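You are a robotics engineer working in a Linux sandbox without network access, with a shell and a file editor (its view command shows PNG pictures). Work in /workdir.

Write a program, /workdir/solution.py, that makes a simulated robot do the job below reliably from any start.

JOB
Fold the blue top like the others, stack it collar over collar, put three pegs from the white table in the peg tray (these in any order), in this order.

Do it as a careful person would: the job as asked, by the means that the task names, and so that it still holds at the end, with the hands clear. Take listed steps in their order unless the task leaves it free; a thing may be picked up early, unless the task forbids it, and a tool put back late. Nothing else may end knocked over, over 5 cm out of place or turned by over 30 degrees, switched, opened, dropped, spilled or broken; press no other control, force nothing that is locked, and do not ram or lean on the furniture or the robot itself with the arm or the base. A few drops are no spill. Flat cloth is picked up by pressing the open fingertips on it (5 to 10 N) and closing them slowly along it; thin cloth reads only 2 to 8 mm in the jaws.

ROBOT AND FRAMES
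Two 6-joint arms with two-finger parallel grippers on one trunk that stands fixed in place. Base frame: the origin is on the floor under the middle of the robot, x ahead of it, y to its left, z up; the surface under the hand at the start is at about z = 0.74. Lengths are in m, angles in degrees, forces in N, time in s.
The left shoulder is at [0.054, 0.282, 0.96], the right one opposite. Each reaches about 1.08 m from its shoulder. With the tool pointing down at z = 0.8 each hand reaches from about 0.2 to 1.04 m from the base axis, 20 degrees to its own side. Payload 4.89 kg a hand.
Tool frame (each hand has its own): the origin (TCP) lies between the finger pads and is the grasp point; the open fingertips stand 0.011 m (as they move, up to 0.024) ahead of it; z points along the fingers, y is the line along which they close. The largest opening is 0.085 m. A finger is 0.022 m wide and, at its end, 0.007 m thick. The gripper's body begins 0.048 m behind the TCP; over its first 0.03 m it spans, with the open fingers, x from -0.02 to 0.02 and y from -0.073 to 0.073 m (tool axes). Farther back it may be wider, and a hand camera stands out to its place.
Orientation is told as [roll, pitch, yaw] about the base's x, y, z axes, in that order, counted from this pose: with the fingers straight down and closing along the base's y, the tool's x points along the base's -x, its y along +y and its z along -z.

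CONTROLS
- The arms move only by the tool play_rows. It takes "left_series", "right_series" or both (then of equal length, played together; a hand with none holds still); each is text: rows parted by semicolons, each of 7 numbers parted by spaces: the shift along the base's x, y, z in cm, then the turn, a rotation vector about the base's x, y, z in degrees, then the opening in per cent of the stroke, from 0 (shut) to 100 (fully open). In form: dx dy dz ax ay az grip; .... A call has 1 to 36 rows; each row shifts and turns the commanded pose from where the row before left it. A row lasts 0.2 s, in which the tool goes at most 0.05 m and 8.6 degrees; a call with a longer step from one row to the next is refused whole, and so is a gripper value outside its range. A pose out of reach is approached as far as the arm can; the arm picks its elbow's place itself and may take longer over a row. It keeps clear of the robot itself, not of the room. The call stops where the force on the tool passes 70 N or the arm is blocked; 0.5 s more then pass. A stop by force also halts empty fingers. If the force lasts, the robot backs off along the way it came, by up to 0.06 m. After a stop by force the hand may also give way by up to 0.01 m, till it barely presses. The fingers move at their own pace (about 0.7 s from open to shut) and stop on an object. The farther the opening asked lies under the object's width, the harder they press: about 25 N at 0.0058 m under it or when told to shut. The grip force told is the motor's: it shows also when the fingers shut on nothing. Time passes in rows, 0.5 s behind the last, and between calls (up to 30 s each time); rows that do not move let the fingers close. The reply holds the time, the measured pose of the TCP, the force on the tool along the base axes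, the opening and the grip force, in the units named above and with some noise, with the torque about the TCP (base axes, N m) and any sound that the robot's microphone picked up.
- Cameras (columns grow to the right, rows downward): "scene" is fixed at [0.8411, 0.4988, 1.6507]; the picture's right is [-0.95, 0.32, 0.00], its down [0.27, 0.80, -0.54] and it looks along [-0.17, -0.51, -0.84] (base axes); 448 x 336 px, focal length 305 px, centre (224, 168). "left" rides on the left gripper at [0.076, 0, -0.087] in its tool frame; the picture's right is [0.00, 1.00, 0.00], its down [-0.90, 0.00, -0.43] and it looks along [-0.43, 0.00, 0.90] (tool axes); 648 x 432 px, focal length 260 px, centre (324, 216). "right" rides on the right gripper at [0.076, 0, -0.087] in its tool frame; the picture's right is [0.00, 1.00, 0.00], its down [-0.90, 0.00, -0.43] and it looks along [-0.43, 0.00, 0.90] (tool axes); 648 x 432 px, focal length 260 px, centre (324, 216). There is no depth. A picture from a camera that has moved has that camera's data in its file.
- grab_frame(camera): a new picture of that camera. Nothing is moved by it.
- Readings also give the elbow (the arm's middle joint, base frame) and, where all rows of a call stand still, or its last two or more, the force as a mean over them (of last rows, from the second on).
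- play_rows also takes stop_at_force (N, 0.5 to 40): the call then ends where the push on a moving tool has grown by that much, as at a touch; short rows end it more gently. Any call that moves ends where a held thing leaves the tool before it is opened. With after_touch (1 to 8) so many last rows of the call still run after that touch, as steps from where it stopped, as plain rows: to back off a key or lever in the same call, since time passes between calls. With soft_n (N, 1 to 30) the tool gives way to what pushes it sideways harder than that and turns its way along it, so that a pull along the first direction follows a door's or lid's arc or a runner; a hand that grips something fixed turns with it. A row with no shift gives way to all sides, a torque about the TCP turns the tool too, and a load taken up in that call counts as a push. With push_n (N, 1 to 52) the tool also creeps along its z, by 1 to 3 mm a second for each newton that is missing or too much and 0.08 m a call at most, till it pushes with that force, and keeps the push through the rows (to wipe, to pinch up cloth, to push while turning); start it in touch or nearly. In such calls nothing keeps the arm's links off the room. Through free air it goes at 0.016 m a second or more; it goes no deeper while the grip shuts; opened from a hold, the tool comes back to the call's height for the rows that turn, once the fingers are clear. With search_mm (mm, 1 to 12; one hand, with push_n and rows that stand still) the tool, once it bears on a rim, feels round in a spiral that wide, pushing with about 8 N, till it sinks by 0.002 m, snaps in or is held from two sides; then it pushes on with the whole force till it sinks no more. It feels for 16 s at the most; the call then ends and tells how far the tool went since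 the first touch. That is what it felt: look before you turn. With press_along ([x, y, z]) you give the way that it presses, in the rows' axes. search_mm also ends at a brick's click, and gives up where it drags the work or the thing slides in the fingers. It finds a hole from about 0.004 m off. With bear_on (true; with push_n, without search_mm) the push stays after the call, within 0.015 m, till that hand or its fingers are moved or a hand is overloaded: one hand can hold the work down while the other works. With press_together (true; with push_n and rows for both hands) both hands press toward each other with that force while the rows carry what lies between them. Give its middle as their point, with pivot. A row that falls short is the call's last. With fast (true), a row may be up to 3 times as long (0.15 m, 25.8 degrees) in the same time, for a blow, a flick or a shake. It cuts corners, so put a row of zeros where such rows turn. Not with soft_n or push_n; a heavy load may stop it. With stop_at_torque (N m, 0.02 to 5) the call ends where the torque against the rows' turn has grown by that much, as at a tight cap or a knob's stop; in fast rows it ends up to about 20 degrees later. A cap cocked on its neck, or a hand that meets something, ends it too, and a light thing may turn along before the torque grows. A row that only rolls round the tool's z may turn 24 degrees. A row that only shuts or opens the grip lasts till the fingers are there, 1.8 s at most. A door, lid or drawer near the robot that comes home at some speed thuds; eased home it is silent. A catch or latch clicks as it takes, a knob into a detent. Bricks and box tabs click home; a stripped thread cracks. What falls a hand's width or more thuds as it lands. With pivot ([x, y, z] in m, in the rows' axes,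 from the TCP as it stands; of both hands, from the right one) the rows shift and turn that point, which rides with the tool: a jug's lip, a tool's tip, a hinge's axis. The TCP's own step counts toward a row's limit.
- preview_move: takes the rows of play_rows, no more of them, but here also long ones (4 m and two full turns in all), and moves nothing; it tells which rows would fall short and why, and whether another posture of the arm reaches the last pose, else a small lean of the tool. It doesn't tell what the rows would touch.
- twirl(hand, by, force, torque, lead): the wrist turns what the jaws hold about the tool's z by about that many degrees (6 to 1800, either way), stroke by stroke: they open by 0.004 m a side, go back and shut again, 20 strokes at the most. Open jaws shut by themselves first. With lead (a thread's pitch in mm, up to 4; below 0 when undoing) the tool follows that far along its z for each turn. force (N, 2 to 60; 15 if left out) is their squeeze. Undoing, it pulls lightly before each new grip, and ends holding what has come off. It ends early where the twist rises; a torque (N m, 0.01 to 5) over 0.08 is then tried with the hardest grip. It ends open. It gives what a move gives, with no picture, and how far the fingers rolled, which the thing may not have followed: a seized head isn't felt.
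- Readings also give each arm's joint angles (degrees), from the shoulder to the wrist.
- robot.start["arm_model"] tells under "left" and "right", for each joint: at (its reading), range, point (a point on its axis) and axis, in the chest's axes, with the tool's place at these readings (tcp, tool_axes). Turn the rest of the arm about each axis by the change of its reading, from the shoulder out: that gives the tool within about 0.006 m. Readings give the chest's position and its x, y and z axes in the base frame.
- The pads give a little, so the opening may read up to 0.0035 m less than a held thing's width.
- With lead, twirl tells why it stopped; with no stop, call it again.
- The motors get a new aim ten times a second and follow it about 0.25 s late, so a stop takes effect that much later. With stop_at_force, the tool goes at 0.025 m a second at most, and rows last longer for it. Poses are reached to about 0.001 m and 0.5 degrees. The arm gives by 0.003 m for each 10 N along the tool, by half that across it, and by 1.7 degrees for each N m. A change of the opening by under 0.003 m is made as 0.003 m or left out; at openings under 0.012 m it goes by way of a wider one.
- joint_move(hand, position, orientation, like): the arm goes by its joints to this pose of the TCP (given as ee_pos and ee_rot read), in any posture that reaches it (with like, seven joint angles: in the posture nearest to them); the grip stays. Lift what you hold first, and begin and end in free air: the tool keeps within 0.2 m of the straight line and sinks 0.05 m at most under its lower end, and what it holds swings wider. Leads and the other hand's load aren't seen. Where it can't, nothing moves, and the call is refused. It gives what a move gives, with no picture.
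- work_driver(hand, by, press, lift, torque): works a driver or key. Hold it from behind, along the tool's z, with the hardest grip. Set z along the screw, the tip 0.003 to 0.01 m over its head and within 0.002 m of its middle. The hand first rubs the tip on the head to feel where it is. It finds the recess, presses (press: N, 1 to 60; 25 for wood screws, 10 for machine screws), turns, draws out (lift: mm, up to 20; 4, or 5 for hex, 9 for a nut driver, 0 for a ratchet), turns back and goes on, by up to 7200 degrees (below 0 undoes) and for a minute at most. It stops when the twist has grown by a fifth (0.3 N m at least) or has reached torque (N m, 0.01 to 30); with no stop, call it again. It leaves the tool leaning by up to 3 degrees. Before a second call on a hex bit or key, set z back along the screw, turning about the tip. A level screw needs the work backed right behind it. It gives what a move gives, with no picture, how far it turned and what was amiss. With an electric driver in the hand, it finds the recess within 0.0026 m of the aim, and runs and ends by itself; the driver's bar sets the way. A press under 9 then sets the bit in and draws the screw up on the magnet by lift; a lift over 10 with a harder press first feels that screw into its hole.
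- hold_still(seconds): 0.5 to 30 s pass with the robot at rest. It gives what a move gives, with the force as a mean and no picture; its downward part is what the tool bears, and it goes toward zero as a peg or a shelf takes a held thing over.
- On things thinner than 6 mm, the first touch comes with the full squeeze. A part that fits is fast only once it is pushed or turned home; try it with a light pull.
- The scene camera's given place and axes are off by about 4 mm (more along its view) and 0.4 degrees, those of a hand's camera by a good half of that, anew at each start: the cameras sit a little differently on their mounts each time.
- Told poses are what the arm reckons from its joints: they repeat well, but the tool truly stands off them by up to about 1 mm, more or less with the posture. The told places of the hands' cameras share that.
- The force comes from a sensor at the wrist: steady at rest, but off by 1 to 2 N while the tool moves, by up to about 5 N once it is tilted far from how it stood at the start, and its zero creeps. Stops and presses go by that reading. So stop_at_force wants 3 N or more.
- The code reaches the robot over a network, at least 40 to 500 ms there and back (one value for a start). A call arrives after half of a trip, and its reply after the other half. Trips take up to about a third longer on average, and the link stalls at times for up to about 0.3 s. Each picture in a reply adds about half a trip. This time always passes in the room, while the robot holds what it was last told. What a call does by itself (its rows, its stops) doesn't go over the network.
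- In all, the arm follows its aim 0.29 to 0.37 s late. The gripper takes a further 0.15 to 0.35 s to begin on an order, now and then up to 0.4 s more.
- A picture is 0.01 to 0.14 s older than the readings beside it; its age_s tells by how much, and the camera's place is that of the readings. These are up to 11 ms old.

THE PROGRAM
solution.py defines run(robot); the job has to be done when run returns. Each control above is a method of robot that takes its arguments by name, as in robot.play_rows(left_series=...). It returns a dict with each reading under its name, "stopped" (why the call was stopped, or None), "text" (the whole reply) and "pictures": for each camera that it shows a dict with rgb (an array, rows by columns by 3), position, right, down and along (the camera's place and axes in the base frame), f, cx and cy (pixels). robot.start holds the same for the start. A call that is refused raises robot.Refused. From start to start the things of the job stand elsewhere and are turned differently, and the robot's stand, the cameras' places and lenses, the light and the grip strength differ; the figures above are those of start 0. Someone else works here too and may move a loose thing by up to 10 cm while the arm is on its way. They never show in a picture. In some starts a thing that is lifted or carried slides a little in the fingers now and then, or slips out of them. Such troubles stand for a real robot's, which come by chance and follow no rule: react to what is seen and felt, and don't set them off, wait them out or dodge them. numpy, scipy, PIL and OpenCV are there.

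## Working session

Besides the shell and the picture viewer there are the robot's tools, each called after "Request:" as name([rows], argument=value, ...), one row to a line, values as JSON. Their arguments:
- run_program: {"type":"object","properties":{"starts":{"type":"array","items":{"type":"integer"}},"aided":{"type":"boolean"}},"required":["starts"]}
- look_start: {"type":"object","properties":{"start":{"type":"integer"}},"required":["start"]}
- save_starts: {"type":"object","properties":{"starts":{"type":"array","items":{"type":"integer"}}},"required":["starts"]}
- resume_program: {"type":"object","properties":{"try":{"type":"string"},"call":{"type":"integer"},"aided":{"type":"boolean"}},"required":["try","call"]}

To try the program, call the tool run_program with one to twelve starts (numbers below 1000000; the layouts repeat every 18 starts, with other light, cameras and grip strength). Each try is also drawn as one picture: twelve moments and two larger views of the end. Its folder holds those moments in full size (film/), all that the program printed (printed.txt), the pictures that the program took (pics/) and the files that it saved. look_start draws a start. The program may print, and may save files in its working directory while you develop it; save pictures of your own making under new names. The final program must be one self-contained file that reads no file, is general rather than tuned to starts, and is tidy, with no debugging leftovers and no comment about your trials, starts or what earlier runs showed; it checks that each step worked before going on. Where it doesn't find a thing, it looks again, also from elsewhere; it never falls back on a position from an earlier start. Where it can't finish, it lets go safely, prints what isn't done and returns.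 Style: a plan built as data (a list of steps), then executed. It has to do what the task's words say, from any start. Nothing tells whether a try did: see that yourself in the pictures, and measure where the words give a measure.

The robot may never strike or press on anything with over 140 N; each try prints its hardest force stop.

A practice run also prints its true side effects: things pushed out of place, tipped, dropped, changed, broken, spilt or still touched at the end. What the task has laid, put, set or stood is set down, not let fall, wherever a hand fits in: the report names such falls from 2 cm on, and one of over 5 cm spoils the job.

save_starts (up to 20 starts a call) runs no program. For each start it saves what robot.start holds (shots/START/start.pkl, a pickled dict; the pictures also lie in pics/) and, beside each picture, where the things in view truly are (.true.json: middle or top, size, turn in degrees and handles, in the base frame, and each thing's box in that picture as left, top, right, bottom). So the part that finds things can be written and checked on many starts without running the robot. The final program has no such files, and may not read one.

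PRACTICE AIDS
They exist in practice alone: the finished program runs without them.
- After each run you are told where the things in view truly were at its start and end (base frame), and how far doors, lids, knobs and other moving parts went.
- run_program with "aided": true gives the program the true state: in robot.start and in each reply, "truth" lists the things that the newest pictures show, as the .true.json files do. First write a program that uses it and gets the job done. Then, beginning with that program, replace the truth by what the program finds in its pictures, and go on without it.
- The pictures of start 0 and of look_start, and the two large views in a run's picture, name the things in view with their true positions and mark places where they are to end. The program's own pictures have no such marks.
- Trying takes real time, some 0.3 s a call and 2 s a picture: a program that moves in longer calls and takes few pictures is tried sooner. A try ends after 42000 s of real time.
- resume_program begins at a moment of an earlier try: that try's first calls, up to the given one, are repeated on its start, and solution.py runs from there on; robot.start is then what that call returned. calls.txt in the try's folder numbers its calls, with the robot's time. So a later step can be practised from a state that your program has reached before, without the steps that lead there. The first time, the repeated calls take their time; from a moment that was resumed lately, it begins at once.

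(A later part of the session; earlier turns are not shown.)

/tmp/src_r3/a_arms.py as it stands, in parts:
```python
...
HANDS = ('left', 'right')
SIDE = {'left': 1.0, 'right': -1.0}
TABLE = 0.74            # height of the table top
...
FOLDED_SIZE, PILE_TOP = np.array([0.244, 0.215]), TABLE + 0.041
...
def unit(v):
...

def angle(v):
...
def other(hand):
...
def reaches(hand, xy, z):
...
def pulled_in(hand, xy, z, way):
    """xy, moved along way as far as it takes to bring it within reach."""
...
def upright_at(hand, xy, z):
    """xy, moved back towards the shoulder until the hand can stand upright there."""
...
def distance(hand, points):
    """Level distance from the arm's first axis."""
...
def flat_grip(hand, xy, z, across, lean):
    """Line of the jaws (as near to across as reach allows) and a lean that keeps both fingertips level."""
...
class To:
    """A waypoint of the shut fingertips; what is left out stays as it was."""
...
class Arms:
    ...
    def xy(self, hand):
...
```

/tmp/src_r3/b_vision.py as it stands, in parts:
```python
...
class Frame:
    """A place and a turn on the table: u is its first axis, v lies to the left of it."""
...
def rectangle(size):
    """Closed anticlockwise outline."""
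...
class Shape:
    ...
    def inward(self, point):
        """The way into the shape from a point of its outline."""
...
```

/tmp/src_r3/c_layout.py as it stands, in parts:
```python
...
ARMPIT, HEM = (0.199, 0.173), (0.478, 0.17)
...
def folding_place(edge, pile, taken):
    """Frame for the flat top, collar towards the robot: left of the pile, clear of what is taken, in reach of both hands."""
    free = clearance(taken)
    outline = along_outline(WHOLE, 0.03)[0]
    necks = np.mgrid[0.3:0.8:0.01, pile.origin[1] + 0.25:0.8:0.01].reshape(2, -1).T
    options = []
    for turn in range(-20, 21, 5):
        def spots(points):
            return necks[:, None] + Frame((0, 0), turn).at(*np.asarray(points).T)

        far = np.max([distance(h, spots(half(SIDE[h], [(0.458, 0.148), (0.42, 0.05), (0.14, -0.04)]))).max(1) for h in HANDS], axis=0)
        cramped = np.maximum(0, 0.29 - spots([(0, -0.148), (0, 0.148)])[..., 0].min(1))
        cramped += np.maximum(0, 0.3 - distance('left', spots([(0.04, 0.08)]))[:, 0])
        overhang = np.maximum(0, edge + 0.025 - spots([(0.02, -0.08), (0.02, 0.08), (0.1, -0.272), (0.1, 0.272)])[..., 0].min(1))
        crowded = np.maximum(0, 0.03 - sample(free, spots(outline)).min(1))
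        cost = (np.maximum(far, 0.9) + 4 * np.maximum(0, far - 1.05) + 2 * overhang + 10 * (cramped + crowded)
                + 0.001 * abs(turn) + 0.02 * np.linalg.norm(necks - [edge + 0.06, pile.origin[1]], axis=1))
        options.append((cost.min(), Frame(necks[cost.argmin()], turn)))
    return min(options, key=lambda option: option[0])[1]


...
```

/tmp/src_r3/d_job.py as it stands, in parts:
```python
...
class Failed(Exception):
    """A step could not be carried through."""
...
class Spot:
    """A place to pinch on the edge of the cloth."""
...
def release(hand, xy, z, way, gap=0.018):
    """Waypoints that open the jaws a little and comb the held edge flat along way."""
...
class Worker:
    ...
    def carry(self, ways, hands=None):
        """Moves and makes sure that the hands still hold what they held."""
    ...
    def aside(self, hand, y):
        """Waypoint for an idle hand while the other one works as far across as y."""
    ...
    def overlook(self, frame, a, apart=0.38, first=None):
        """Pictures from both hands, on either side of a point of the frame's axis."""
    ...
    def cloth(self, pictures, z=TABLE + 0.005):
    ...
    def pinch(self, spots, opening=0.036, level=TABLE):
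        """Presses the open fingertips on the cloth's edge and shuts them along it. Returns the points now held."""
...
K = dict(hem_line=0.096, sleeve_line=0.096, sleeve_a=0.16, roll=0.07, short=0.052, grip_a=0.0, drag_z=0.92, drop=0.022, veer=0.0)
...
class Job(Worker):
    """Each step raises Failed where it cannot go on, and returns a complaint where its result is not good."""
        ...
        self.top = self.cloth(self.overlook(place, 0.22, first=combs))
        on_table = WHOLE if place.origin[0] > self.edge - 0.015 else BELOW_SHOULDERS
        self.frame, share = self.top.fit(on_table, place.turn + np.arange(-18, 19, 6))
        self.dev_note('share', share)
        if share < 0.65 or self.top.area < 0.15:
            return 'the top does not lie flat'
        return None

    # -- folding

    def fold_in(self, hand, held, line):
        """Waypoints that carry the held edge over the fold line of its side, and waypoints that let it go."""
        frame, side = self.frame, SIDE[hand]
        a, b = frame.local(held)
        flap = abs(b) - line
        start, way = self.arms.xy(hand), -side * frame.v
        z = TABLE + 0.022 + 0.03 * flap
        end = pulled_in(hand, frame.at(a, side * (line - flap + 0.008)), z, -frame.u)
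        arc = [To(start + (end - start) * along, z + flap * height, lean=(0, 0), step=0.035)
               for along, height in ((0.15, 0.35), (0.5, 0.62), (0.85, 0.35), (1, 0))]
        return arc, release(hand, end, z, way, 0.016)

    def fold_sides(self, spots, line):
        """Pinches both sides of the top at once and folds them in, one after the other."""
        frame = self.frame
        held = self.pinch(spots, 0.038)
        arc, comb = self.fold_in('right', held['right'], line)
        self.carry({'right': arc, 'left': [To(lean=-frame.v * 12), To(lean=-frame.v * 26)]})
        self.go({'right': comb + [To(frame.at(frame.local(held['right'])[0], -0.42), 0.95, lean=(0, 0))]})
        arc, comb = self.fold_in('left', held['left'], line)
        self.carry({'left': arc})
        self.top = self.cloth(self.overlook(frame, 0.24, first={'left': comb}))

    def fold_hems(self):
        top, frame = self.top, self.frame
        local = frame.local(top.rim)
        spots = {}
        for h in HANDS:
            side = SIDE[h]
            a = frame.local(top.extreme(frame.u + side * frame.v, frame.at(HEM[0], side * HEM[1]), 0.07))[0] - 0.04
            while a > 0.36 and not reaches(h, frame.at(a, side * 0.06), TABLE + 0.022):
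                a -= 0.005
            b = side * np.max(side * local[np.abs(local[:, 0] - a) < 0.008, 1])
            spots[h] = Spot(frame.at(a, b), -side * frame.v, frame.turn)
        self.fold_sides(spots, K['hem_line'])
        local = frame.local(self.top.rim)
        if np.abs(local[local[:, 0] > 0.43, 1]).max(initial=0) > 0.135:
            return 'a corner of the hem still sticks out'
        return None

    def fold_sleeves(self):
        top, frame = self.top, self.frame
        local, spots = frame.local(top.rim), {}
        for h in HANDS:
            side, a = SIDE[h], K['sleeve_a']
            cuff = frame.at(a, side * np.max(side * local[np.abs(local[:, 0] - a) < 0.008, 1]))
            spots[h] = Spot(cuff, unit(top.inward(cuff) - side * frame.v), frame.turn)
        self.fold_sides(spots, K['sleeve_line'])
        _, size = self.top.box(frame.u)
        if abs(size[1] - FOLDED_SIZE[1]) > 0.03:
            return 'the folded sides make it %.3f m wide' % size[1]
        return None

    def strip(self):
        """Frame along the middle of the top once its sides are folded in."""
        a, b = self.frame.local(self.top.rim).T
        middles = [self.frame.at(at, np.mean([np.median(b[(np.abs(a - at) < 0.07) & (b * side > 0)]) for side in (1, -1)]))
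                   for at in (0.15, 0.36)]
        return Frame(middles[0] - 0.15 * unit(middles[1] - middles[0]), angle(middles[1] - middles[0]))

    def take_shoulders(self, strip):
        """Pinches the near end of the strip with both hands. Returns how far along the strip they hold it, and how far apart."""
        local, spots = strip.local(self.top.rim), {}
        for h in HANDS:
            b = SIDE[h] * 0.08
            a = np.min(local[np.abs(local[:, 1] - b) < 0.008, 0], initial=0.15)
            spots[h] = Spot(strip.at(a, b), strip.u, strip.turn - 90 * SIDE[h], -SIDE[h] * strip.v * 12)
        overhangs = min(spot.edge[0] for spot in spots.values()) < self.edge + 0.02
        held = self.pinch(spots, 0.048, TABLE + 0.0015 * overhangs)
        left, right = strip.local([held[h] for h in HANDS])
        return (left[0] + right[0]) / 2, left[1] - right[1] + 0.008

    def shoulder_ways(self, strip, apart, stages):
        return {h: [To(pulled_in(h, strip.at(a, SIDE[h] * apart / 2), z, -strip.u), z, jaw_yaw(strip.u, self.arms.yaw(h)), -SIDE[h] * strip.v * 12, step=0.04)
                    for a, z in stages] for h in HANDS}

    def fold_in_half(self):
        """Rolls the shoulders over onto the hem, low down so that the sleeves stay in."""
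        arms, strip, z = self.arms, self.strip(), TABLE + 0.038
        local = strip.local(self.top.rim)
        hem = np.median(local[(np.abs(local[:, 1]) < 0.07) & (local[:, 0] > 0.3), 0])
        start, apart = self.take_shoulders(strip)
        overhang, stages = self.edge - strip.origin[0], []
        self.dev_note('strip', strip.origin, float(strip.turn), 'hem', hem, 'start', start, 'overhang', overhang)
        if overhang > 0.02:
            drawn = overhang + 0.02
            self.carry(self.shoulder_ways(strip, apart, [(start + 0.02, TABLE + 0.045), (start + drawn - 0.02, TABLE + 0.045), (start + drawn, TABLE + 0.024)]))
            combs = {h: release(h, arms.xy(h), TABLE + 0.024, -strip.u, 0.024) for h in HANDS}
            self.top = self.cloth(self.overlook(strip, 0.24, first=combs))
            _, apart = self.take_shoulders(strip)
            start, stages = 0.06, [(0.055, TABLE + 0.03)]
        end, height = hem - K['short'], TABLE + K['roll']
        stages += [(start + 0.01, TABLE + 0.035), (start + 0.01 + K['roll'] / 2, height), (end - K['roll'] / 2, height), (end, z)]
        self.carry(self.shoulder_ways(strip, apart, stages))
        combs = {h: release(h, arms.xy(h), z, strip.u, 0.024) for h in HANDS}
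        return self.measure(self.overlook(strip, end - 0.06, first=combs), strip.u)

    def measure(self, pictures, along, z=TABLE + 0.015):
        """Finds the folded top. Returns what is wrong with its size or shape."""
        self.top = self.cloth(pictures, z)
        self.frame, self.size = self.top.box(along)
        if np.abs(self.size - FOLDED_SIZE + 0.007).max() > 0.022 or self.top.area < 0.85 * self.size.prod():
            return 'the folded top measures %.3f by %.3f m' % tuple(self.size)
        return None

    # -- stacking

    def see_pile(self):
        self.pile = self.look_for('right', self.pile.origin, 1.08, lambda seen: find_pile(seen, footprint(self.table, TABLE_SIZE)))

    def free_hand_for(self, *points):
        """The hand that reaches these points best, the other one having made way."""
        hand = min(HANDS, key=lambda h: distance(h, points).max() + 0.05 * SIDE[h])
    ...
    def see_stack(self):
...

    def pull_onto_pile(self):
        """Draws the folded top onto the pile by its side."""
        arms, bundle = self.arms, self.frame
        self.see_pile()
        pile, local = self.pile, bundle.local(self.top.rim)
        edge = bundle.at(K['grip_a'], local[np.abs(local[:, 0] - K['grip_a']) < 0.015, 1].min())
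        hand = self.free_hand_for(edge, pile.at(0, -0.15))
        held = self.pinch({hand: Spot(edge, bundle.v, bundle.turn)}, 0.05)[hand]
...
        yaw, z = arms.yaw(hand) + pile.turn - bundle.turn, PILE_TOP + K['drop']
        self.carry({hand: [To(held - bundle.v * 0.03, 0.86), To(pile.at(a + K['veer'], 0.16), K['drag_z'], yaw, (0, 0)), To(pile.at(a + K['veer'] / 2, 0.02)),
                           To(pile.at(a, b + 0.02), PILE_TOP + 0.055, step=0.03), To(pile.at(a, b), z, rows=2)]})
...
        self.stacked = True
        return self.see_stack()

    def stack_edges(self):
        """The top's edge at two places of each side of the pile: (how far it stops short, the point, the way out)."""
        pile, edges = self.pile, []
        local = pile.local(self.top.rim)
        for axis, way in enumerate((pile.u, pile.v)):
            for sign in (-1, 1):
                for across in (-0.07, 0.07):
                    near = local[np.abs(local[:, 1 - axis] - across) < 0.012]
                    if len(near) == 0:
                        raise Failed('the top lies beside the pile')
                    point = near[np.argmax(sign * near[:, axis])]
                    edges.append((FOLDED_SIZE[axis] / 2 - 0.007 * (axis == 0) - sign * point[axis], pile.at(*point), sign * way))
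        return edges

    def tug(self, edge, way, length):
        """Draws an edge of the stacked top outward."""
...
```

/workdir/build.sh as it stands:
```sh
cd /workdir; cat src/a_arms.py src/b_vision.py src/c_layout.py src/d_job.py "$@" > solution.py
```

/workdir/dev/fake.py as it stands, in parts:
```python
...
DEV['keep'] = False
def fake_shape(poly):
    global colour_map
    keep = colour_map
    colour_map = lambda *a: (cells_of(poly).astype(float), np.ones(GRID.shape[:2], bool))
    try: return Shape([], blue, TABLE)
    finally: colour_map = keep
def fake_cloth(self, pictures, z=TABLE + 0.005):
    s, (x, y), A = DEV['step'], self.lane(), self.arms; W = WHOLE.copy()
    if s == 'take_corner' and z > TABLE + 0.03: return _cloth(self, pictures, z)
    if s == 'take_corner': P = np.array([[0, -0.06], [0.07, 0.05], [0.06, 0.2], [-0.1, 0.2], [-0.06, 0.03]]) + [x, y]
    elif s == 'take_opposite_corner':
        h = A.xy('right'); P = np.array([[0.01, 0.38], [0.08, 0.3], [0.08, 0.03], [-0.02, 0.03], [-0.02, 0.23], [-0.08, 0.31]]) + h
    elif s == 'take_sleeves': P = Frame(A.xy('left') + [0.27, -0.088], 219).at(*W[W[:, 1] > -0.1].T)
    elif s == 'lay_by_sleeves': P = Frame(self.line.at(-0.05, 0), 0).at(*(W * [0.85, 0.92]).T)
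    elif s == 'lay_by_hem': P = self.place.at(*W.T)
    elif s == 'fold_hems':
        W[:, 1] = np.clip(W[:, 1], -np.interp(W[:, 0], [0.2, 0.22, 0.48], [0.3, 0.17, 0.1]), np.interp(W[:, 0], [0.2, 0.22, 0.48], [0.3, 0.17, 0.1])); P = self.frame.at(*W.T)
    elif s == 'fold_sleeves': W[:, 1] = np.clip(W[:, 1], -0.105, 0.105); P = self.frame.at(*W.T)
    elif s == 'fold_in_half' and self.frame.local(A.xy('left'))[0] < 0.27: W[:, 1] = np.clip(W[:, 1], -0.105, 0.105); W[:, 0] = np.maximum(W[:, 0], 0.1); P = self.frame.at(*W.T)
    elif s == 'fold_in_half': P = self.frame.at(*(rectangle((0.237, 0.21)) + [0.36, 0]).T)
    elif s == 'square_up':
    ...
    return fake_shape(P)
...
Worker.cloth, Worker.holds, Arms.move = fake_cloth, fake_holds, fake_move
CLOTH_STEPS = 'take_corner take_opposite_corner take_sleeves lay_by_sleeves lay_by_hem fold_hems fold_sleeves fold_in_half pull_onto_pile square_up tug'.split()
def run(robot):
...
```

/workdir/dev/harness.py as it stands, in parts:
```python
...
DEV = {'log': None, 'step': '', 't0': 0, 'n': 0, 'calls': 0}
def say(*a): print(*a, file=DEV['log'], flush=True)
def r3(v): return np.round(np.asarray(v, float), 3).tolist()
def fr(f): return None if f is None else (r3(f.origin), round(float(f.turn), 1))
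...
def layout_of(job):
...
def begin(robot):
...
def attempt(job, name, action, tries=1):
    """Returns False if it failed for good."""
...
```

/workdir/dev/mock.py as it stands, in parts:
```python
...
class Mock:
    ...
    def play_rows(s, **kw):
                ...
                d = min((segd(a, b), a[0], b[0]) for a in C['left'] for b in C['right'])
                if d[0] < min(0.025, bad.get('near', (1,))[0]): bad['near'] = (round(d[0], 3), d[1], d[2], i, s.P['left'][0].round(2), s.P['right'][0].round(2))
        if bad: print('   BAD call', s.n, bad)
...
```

```bash
cd /workdir; python3 dev/tr.py 016 lay_by_hem,fold_sleeves | grep -A2 "start50" | cut -c1-120; python3 - <<'EOF'
import re
p='src/d_job.py'; s=open(p).read()
def rep(a,b,n=1):
    global s
    assert s.count(a)>=1,a
    s=s.replace(a,b) if n==0 else s.replace(a,b,n)
a=s.index("    # -- folding\n"); b=s.index("    def measure(self")
s=s[:a]+'''    # -- folding

    def fold_in(self, hand, held):
        """Waypoints that carry the held edge over the fold line of its side, and waypoints that let it go."""
        frame, side = self.frame, SIDE[hand]
        a, b = frame.local(held)
        flap = max(abs(b) - K['line'], 0.02)
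        start, way = self.arms.xy(hand), -side * frame.v
        z = TABLE + 0.022 + 0.03 * flap
        end = pulled_in(hand, frame.at(a, side * (K['line'] - flap + 0.008)), z, -frame.u)
        arc = [To(start + (end - start) * along, z + flap * height, lean=(0, 0), step=0.035)
               for along, height in ((0.15, 0.35), (0.5, 0.62), (0.85, 0.35), (1, 0))]
        return arc, release(hand, end, z, way, 0.016)

    def wide_places(self, at, reach):
        """For each side that stands out beyond its fold line within reach of at: the point of the outline to take it by."""
        a, b = self.frame.local(self.top.rim).T
        near, places = np.abs(a - at) < reach, {}
        for h in HANDS:
            out = near & (b * SIDE[h] > K['line'] + 0.034)
            if out.sum() > 8:
                places[h] = self.top.rim[out][np.argmax((b * SIDE[h] - 1.2 * np.abs(a - at))[out])]
        return places

    def fold_sides(self, spots):
        """Pinches the sides of the top at once and folds them in, one after the other."""
        frame = self.frame
        for h in set(HANDS) - set(spots):
            self.go({h: [self.aside(h, frame.at(0.24, 0)[1])]})
        held, comb = self.pinch(spots, 0.038), {}
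        if 'right' in held:
            arc, comb['right'] = self.fold_in('right', held['right'])
            self.carry({'right': arc, **({'left': [To(lean=-frame.v * 12), To(lean=-frame.v * 26)]} if 'left' in held else {})})
        if 'left' in held:
            if comb:
                self.go({'right': comb.pop('right') + [To(frame.at(frame.local(held['right'])[0], -0.42), 0.95, lean=(0, 0))]})
            arc, comb['left'] = self.fold_in('left', held['left'])
            self.carry({'left': arc})
        self.top = self.cloth(self.overlook(frame, 0.24, first=comb))

    def fold_hems(self):
        frame, spots = self.frame, {}
        local = frame.local(self.top.rim)
        for h, point in self.wide_places(HEM[0] - 0.04, 0.04).items():
            side, a = SIDE[h], frame.local(point)[0]
            while a > 0.36 and not reaches(h, frame.at(a, side * 0.06), TABLE + 0.022):
                a -= 0.005
            spots[h] = Spot(frame.at(a, side * np.max(side * local[np.abs(local[:, 0] - a) < 0.008, 1])), -side * frame.v, frame.turn)
        if spots:
            self.fold_sides(spots)
        return 'a corner of the hem still sticks out' if self.wide_places(HEM[0] - 0.02, 0.03) else None

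    def fold_sleeves(self):
        frame = self.frame
        spots = {h: Spot(cuff, unit(self.top.inward(cuff) - SIDE[h] * frame.v), frame.turn) for h, cuff in self.wide_places(0.16, 0.16).items()}
        if spots:
            self.fold_sides(spots)
        return 'a sleeve still sticks out' if self.wide_places(0.16, 0.16) else None

    def strip(self):
        """Frame along the middle of the top once its sides are folded in."""
        a, b = self.frame.local(self.top.rim).T
        middles = [self.frame.at(at, np.mean([np.median(b[(np.abs(a - at) < 0.07) & (b * side > 0)]) for side in (1, -1)]))
                   for at in (0.15, 0.36)]
        return Frame(middles[0] - 0.15 * unit(middles[1] - middles[0]), angle(middles[1] - middles[0]))

    def take_end(self, frame, end, opening):
        """Pinches the far (1) or near (-1) end of the top with both hands. Returns where along the frame they hold it, and how far apart."""
        local, spots = frame.local(self.top.rim), {}
        for h in HANDS:
            b = SIDE[h] * 0.08
            a = end * np.max(end * local[np.abs(local[:, 1] - b) < 0.012, 0], initial=-0.15)
            spots[h] = Spot(frame.at(a, b), -end * frame.u, frame.turn - 90 * SIDE[h], -SIDE[h] * frame.v * 12)
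        overhangs = min(spot.edge[0] for spot in spots.values()) < self.edge + 0.02
        held = self.pinch(spots, opening, TABLE + 0.0015 * overhangs)
        left, right = frame.local([held[h] for h in HANDS])
        return (left[0] + right[0]) / 2, max(left[1] - right[1] + 0.008, 0.164)

    def end_ways(self, frame, apart, stages, turn=0):
        """Waypoints (along the frame, height) for the hands that hold an end of the top."""
        return {h: [To(pulled_in(h, frame.at(a, SIDE[h] * apart / 2), z, -frame.u), z, self.arms.yaw(h) + turn, -SIDE[h] * frame.v * 12, step=0.04)
                    for a, z in stages] for h in HANDS}

    def fold_in_half(self):
        """Rolls the shoulders over onto the hem, low down so that the sleeves stay in."""
        arms, strip, z = self.arms, self.strip(), TABLE + 0.038
        local = strip.local(self.top.rim)
        hem = np.median(local[(np.abs(local[:, 1]) < 0.07) & (local[:, 0] > 0.3), 0])
        start, apart = self.take_end(strip, -1, 0.048)
        overhang = self.edge - strip.origin[0]
        if overhang > 0.03:
            drawn = overhang + 0.025
            self.carry(self.end_ways(strip, apart, [(start + 0.02, TABLE + 0.045), (start + drawn - 0.02, TABLE + 0.045), (start + drawn, TABLE + 0.024)]))
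            combs = {h: release(h, arms.xy(h), TABLE + 0.024, -strip.u, 0.024) for h in HANDS}
            self.top = self.cloth(self.overlook(strip, 0.24, first=combs))
            _, apart = self.take_end(strip, -1, 0.048)
            start = 0.06
        back = 0
        while max(distance(h, strip.at(hem - back, SIDE[h] * 0.08)) for h in HANDS) > 0.98 and strip.at(-back, 0)[0] > 0.36:
            back += 0.005
        self.dev_note('strip', strip.origin, float(strip.turn), 'hem', hem, 'start', start, 'overhang', overhang, 'back', back)
        start, end, height = start - back - 0.006 * (back > 0), hem - back - K['short'], TABLE + K['roll']
        self.carry(self.end_ways(strip, apart, [(start, TABLE + 0.024), (start + 0.045, height), (end - 0.035, height), (end, z)]))
        combs = {h: release(h, arms.xy(h), z, strip.u, 0.024) for h in HANDS}
        return self.measure(self.overlook(strip, end - 0.06, first=combs), strip.u)

'''+s[b:]
a=s.index("    def pull_onto_pile(self):"); b=s.index("    def stack_edges(self):")
s=s[:a]+'''    def carry_onto_pile(self):
        """Lets the folded top hang from its collar end and lays it on the pile, the fold first."""
        arms, bundle, length = self.arms, self.frame, self.size[0]
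        self.see_pile()
        self.go({h: [To(upright_at(h, bundle.at(0.08, 0.15 * SIDE[h]), 0.95), 0.95, bundle.turn - 90 * SIDE[h])] for h in HANDS})
        pile = self.pile
        held, apart = self.take_end(bundle, 1, K['open'])
        hang, turn, z = held + length / 2, pile.turn - bundle.turn, PILE_TOP + 0.026
        self.carry(self.end_ways(bundle, apart, [(held - 0.015, TABLE + 0.06), (held - 0.5 * hang, TABLE + 0.85 * hang), (held - 0.8 * hang, PILE_TOP + hang + 0.03)]))
        foot = held - hang + K['foot']
        way = [(foot, PILE_TOP + hang + 0.03), (foot, PILE_TOP + hang + 0.005)]
        way += [(foot + (held - foot) * along, z + (PILE_TOP + hang - z) * (1 - along ** K['bow'])) for along in np.arange(0.125, 1.01, 0.125)]
        shared = sum(reaches('left', pile.at(a, apart / 2), height) for a, height in way)
        self.dev_note('carry', held, hang, apart, shared)
        ways = self.end_ways(pile, apart, way, turn)
        self.carry({h: ways[h][:shared] for h in HANDS})
        self.stacked = True
        self.go({'left': release('left', arms.xy('left'), arms.z('left'), pile.u, 0.035),
                 'right': ways['right'][shared:][-1:] + release('right', ways['right'][-1].xy, z, pile.u, 0.035)})
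        return self.see_stack()

    def pull_onto_pile(self):
        """Draws the folded top onto the pile by its side."""
        arms, bundle = self.arms, self.frame
        self.see_pile()
        pile, local = self.pile, bundle.local(self.top.rim)
        edge = bundle.at(0, local[np.abs(local[:, 0]) < 0.015, 1].min())
        hand = self.free_hand_for(edge, pile.at(0, -0.15))
        line, _ = flat_grip(hand, edge + bundle.v * 0.042, TABLE + 0.01, bundle.v, np.zeros(2))
        held = self.pinch({hand: Spot(edge - bundle.u * 0.025 * (line @ bundle.u), bundle.v, bundle.turn)}, 0.05)[hand]
        a, b = bundle.local(held) + [-0.002, -0.012]
        yaw, z = arms.yaw(hand) + pile.turn - bundle.turn, PILE_TOP + 0.022
        self.carry({hand: [To(held - bundle.v * 0.02, K['low']), To(pile.at(a, 0.13), K['low'], yaw, (0, 0)), To(pile.at(a, 0.03), K['drag_z']),
                           To(pile.at(a, b + 0.02), PILE_TOP + 0.055, step=0.03), To(pile.at(a, b), z, rows=2)]})
        self.go({hand: release(hand, arms.xy(hand), z, -pile.v, 0.035)})
        self.stacked = True
        return self.see_stack()

'''+s[b:]
rep("PILE_TOP + K['drop']","PILE_TOP + 0.022")
s=re.sub(r"K = dict.*\n","K = dict(line=0.096, roll=0.07, short=0.048, open=0.065, foot=0.01, bow=1.3, low=0.85, drag_z=0.9)\n",s)
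open(p,'w').write(s)
p='src/c_layout.py'; s=open(p).read()
rep('''        cramped += np.maximum(0, 0.3 - distance('left', spots([(0.04, 0.08)]))[:, 0])
''','''        cramped += np.maximum(0, 0.3 - distance('left', spots([(0.04, 0.08)]))[:, 0])
        cramped += np.maximum(0, 0.28 - np.linalg.norm(spots([(0, -0.148)])[:, 0] - [0.06, 0.28], axis=1))
''')
open(p,'w').write(s)
p='dev/fake.py'; s=open(p).read()
rep("elif s == 'fold_in_half' and self.frame.local(A.xy('left'))[0] < 0.27:","elif s == 'fold_in_half' and self.edge > 0.63 and not DEV.get('drawn') and not DEV.update(drawn=1):")
rep("(rectangle((0.237, 0.21)) + [0.36, 0])","(rectangle((0.237, 0.21)) + [0.36 - DEV['back'], 0])")
rep("def fake_shape(poly):","Job.dev_note = lambda self, *a: (say('   note', *a), DEV.update(back=a[-1]) if a[0] == 'strip' else None)\ndef fake_shape(poly):")
rep("pull_onto_pile square_up tug'","pull_onto_pile square_up tug carry_onto_pile'")
open(p,'w').write(s)
EOF
cat > dev/r4.py <<'EOF'

NAMES = 'two short open foot bow low drag_z'.split()
VARIANTS = {
    1: (1, .045, .065, .01, 1.3, 0, 0),
    5: (1, .04, .06, .01, 1.3, 0, 0),
    11: (1, .048, .07, .0, 1.3, 0, 0),
    17: (1, .045, .065, .02, 1.5, 0, 0),
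    6: (1, .048, .065, .01, 1.3, 0, 0),
    10: (1, .04, .055, .0, 1.15, 0, 0),
    12: (1, .055, .075, .02, 1.5, 0, 0),
    16: (1, .045, .06, .01, 1.5, 0, 0),
    0: (0, .045, 0, 0, 0, .85, .90),
    14: (0, .045, 0, 0, 0, .83, .88),
    7: (0, .048, 0, 0, 0, .82, .86),
    15: (0, .048, 0, 0, 0, .86, .92)}
def edges(job): say('   note edges', r3([e[0] for e in job.stack_edges()]))
def rule_tug(job):
    edges(job)
    short, edge, way = max(job.stack_edges(), key=lambda e: e[0])
    if short < 0.014: raise Failed('no tug needed')
    job.tug(edge, way, short + 0.006); c = job.see_stack(); edges(job); return c
def twice(name):
    def step(job):
        c = getattr(Job, name)(job)
        if c: say('AGAIN', c); c = getattr(Job, name)(job)
        return c
    return step
def run(robot):
    job = begin(robot)
    if not attempt(job, 'survey', Job.survey, 2): return
    k = layout_of(job); K.update(zip(NAMES, VARIANTS.get(k, VARIANTS[1])))
    say('LAYOUT', k, list(K.values()), 'edge', r3([job.edge, job.end]), 'pile', fr(job.pile), 'tray', fr(job.tray), 'place', fr(job.place), 'line', fr(job.line), 'spot', job.tray_spot)
    attempt(job, 'park_pegs', Job.park_pegs, 4); attempt(job, 'make_room', Job.make_room, 2)
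    late = lambda s: time.time() - DEV['t0'] > s
    go = lambda name: not late(8500) and attempt(job, name, twice(name) if name in ('fold_hems', 'fold_sleeves') else getattr(Job, name))
    for i in range(4):
        if all(go(n) for n in 'take_corner take_opposite_corner take_sleeves lay_by_sleeves lay_by_hem'.split()): break
        if late(3500) or i == 3: return
    for n in ['fold_hems', 'fold_sleeves', 'fold_in_half', 'carry_onto_pile' if K['two'] else 'pull_onto_pile']:
        if not go(n): return
    for f in (rule_tug, rule_tug):
        if late(7200) or not attempt(job, 'tug', f): break
EOF
sed -i 's/min(0.025, bad/min(0.035, bad/' dev/mock.py
sh build.sh dev/harness.py dev/fake.py dev/r4.py; (python3 dev/m2.py 1 5 11 17 6 10 2 3 4 > /tmp/m_a.txt 2>&1 & python3 dev/m2.py 12 16 0 14 7 15 8 9 13 > /tmp/m_b.txt 2>&1; wait); grep -v "no tug" /tmp/m_a.txt /tmp/m_b.txt -h | sed 's/\[[^]]*\] edge.*place/place/; s/np.float64//g; s/array//g' | cut -c1-260; grep -h "note carry\|note strip" /tmp/mk/{1,5,11,17,6,10,12,16,0,14}/log.txt | cut -c1-170
```

```text
== 016_start50 14 [0.096, 0.096, 0.16, 0.07, 0.052, 0, 0.92, 0.022, 0]
  lay_by_hem    0.174 ( 471  161  2) ( 467 -163  2) (  86 -240  9) ( 111  177  1) (  17    4 -24) top 22
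  fold_sleeves  0.092 ( 445   19 15) ( 441   -8 16) ( 106    3 24) ( 155   52 15) (  16    5 -20) top 48
1 t 208 pics 29
   LAYOUT 1 place ([0.39, -0.02], 0.0) line ([0.38, 0.0], 0.0) spot None
    carry_onto_pile    BAD call 56 {'ikright': (9, ([0.896, 0.038, 0.761]), None, 0.821)}
5 t 206 pics 30
   LAYOUT 5 place ([0.56, 0.115], 0.0) line ([0.58, 0.122], 0.0) spot None
    carry_onto_pile    BAD call 62 {'ikright': (9, ([ 0.917, -0.004,  0.759]), None, 0.819)}
11 t 221 pics 31
   LAYOUT 11 place ([0.6, 0.101], -5.0) line ([0.63, 0.028], 0.0) spot None
    carry_onto_pile    BAD call 56 {'ikright': (9, ([0.889, 0.061, 0.761]), None, 0.818)}
17 t 204 pics 30
   LAYOUT 17 place ([0.57, 0.195], -10.0) line ([0.58, 0.15], 0.0) spot None
    carry_onto_pile    BAD call 55 {'ikright': (9, ([0.753, 0.259, 0.761]), None, 0.817)}
6 t 205 pics 29
   LAYOUT 6 place ([0.39, 0.473], -20.0) line ([0.35, 0.426], 0.0) spot None
    lay_by_hem    BAD call 32 {'near': ((0.032), 'upper', 'cam', 12, ([0.43, 0.64, 1.24]), ([0.32, 0.35, 1.24]))}
10 t 188 pics 28
   LAYOUT 10 place ([0.38, 0.497], -20.0) line ([0.35, 0.404], 0.0) spot None
    carry_onto_pile    BAD call 49 {'ikright': (8, ([0.759, 0.255, 0.759]), None, 0.819)}
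2 t 190 pics 28
   LAYOUT 2 place ([0.39, 0.471], -20.0) line ([0.35, 0.418], 0.0) spot None
3 t 204 pics 29
   LAYOUT 3 place ([0.3, 0.172], 0.0) line ([0.35, 0.156], 0.0) spot None
    carry_onto_pile    BAD call 55 {'ikright': (10, ([0.782, 0.273, 0.761]), None, 0.821)}
4 t 200 pics 29
   LAYOUT 4 place ([0.37, 0.428], -10.0) line ([0.35, 0.356], 0.0) spot None
12 t 190 pics 28
   LAYOUT 12 place ([0.38, 0.363], -15.0) line ([0.38, 0.312], 0.0) spot None
16 t 204 pics 30
   LAYOUT 16 place ([0.42, 0.116], -5.0) line ([0.43, 0.084], 0.0) spot None
0 t 237 pics 33
   LAYOUT 0 place ([0.61, 0.0], 0.0) line ([0.63, 0.0], 0.0) spot [ 0.67799997 -0.34999999]
14 t 221 pics 33
   LAYOUT 14 place ([0.59, 0.082], 0.0) line ([0.68, 0.094], 0.0) spot None
7 t 223 pics 31
   LAYOUT 7 place ([0.39, 0.371], -20.0) line ([0.35, 0.322], 0.0) spot None
15 t 203 pics 29
   LAYOUT 15 place ([0.38, 0.454], -15.0) line ([0.35, 0.36], 0.0) spot None
8 t 199 pics 29
   LAYOUT 8 place ([0.32, 0.252], -5.0) line ([0.35, 0.19], 0.0) spot None
9 t 214 pics 30
   LAYOUT 9 place ([0.39, 0.353], -20.0) line ([0.38, 0.31], 0.0) spot None
    carry_onto_pile    BAD call 61 {'ikright': (9, ([0.77 , 0.243, 0.761]), None, 0.818)}
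13 t 216 pics 30
   LAYOUT 13 place ([0.38, 0.427], -15.0) line ([0.38, 0.366], 0.0) spot None
   note strip [ 0.38981197 -0.02100087] -3.465719258936485e-08 hem 0.47818802835438423 start 0.05318802835438427 overhang -0.039811979096195826 back 0
   note carry 0.061000001490116196 0.17936734502291202 0.16800000000000004 10
   note strip [0.55987364 0.11500032] 1.4721688554424668e-09 hem 0.47812635831112915 start 0.053126358311128996 overhang -0.00987363125805818 back 0.11500000000000003
   note carry 0.06699999433755877 0.1863877328962696 0.16800000000000004 9
   note strip [0.5995951  0.10022525] -4.872647501938399 hem 0.4777439591157197 start 0.054456914814577734 overhang 0.0004049226762807834 back 0.12000000000000004
   note carry 0.057337673802441175 0.17674982882394658 0.16799999999999998 10
   note strip [0.56986595 0.19454789] -9.961987564282941 hem 0.47729835933810466 start 0.052391875525502785 overhang -0.019865937159058045 back 0.11000000000000003
   note carry 0.06225345658717421 0.18153664589668095 0.168 9
   note strip [0.39089904 0.47345834] -20.10244703311534 hem 0.47803853638334354 start 0.05289609471736999 overhang -0.19089903817467962 back 0.035
   note carry 0.06313902317283826 0.18333412510136754 0.16799999999999998 10
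   note strip [0.38068113 0.49714219] -19.959963886214837 hem 0.4780196842762911 start 0.05299288362384179 overhang -0.13068113307925555 back 0.025
   note carry 0.0719873149423296 0.19107098989342886 0.16800000000000004 10
   note strip [0.37995655 0.36194456] -14.785682829868911 hem 0.4778646525872743 start 0.053363009578753534 overhang -0.029956555427378573 back 0
   note carry 0.05289987883228685 0.1728386455114133 0.168 10
   note strip [0.41974278 0.11508269] -4.929270946031188 hem 0.4779932538448576 start 0.05130861998633959 overhang -0.01974277253561152 back 0
   note carry 0.06739079467249812 0.18683793846721758 0.16799999999999998 10
   note strip [0.60987364 0.00100032] 1.472170689467547e-09 hem 0.4781263583111276 start 0.053126358311127664 overhang -0.009873619337130601 back 0.11000000000000003
   note strip [0.59026185 0.0829992 ] 3.6833342092788224e-08 hem 0.4777381537244565 start 0.06 overhang 0.05973812839248194 back 0.12500000000000003
```

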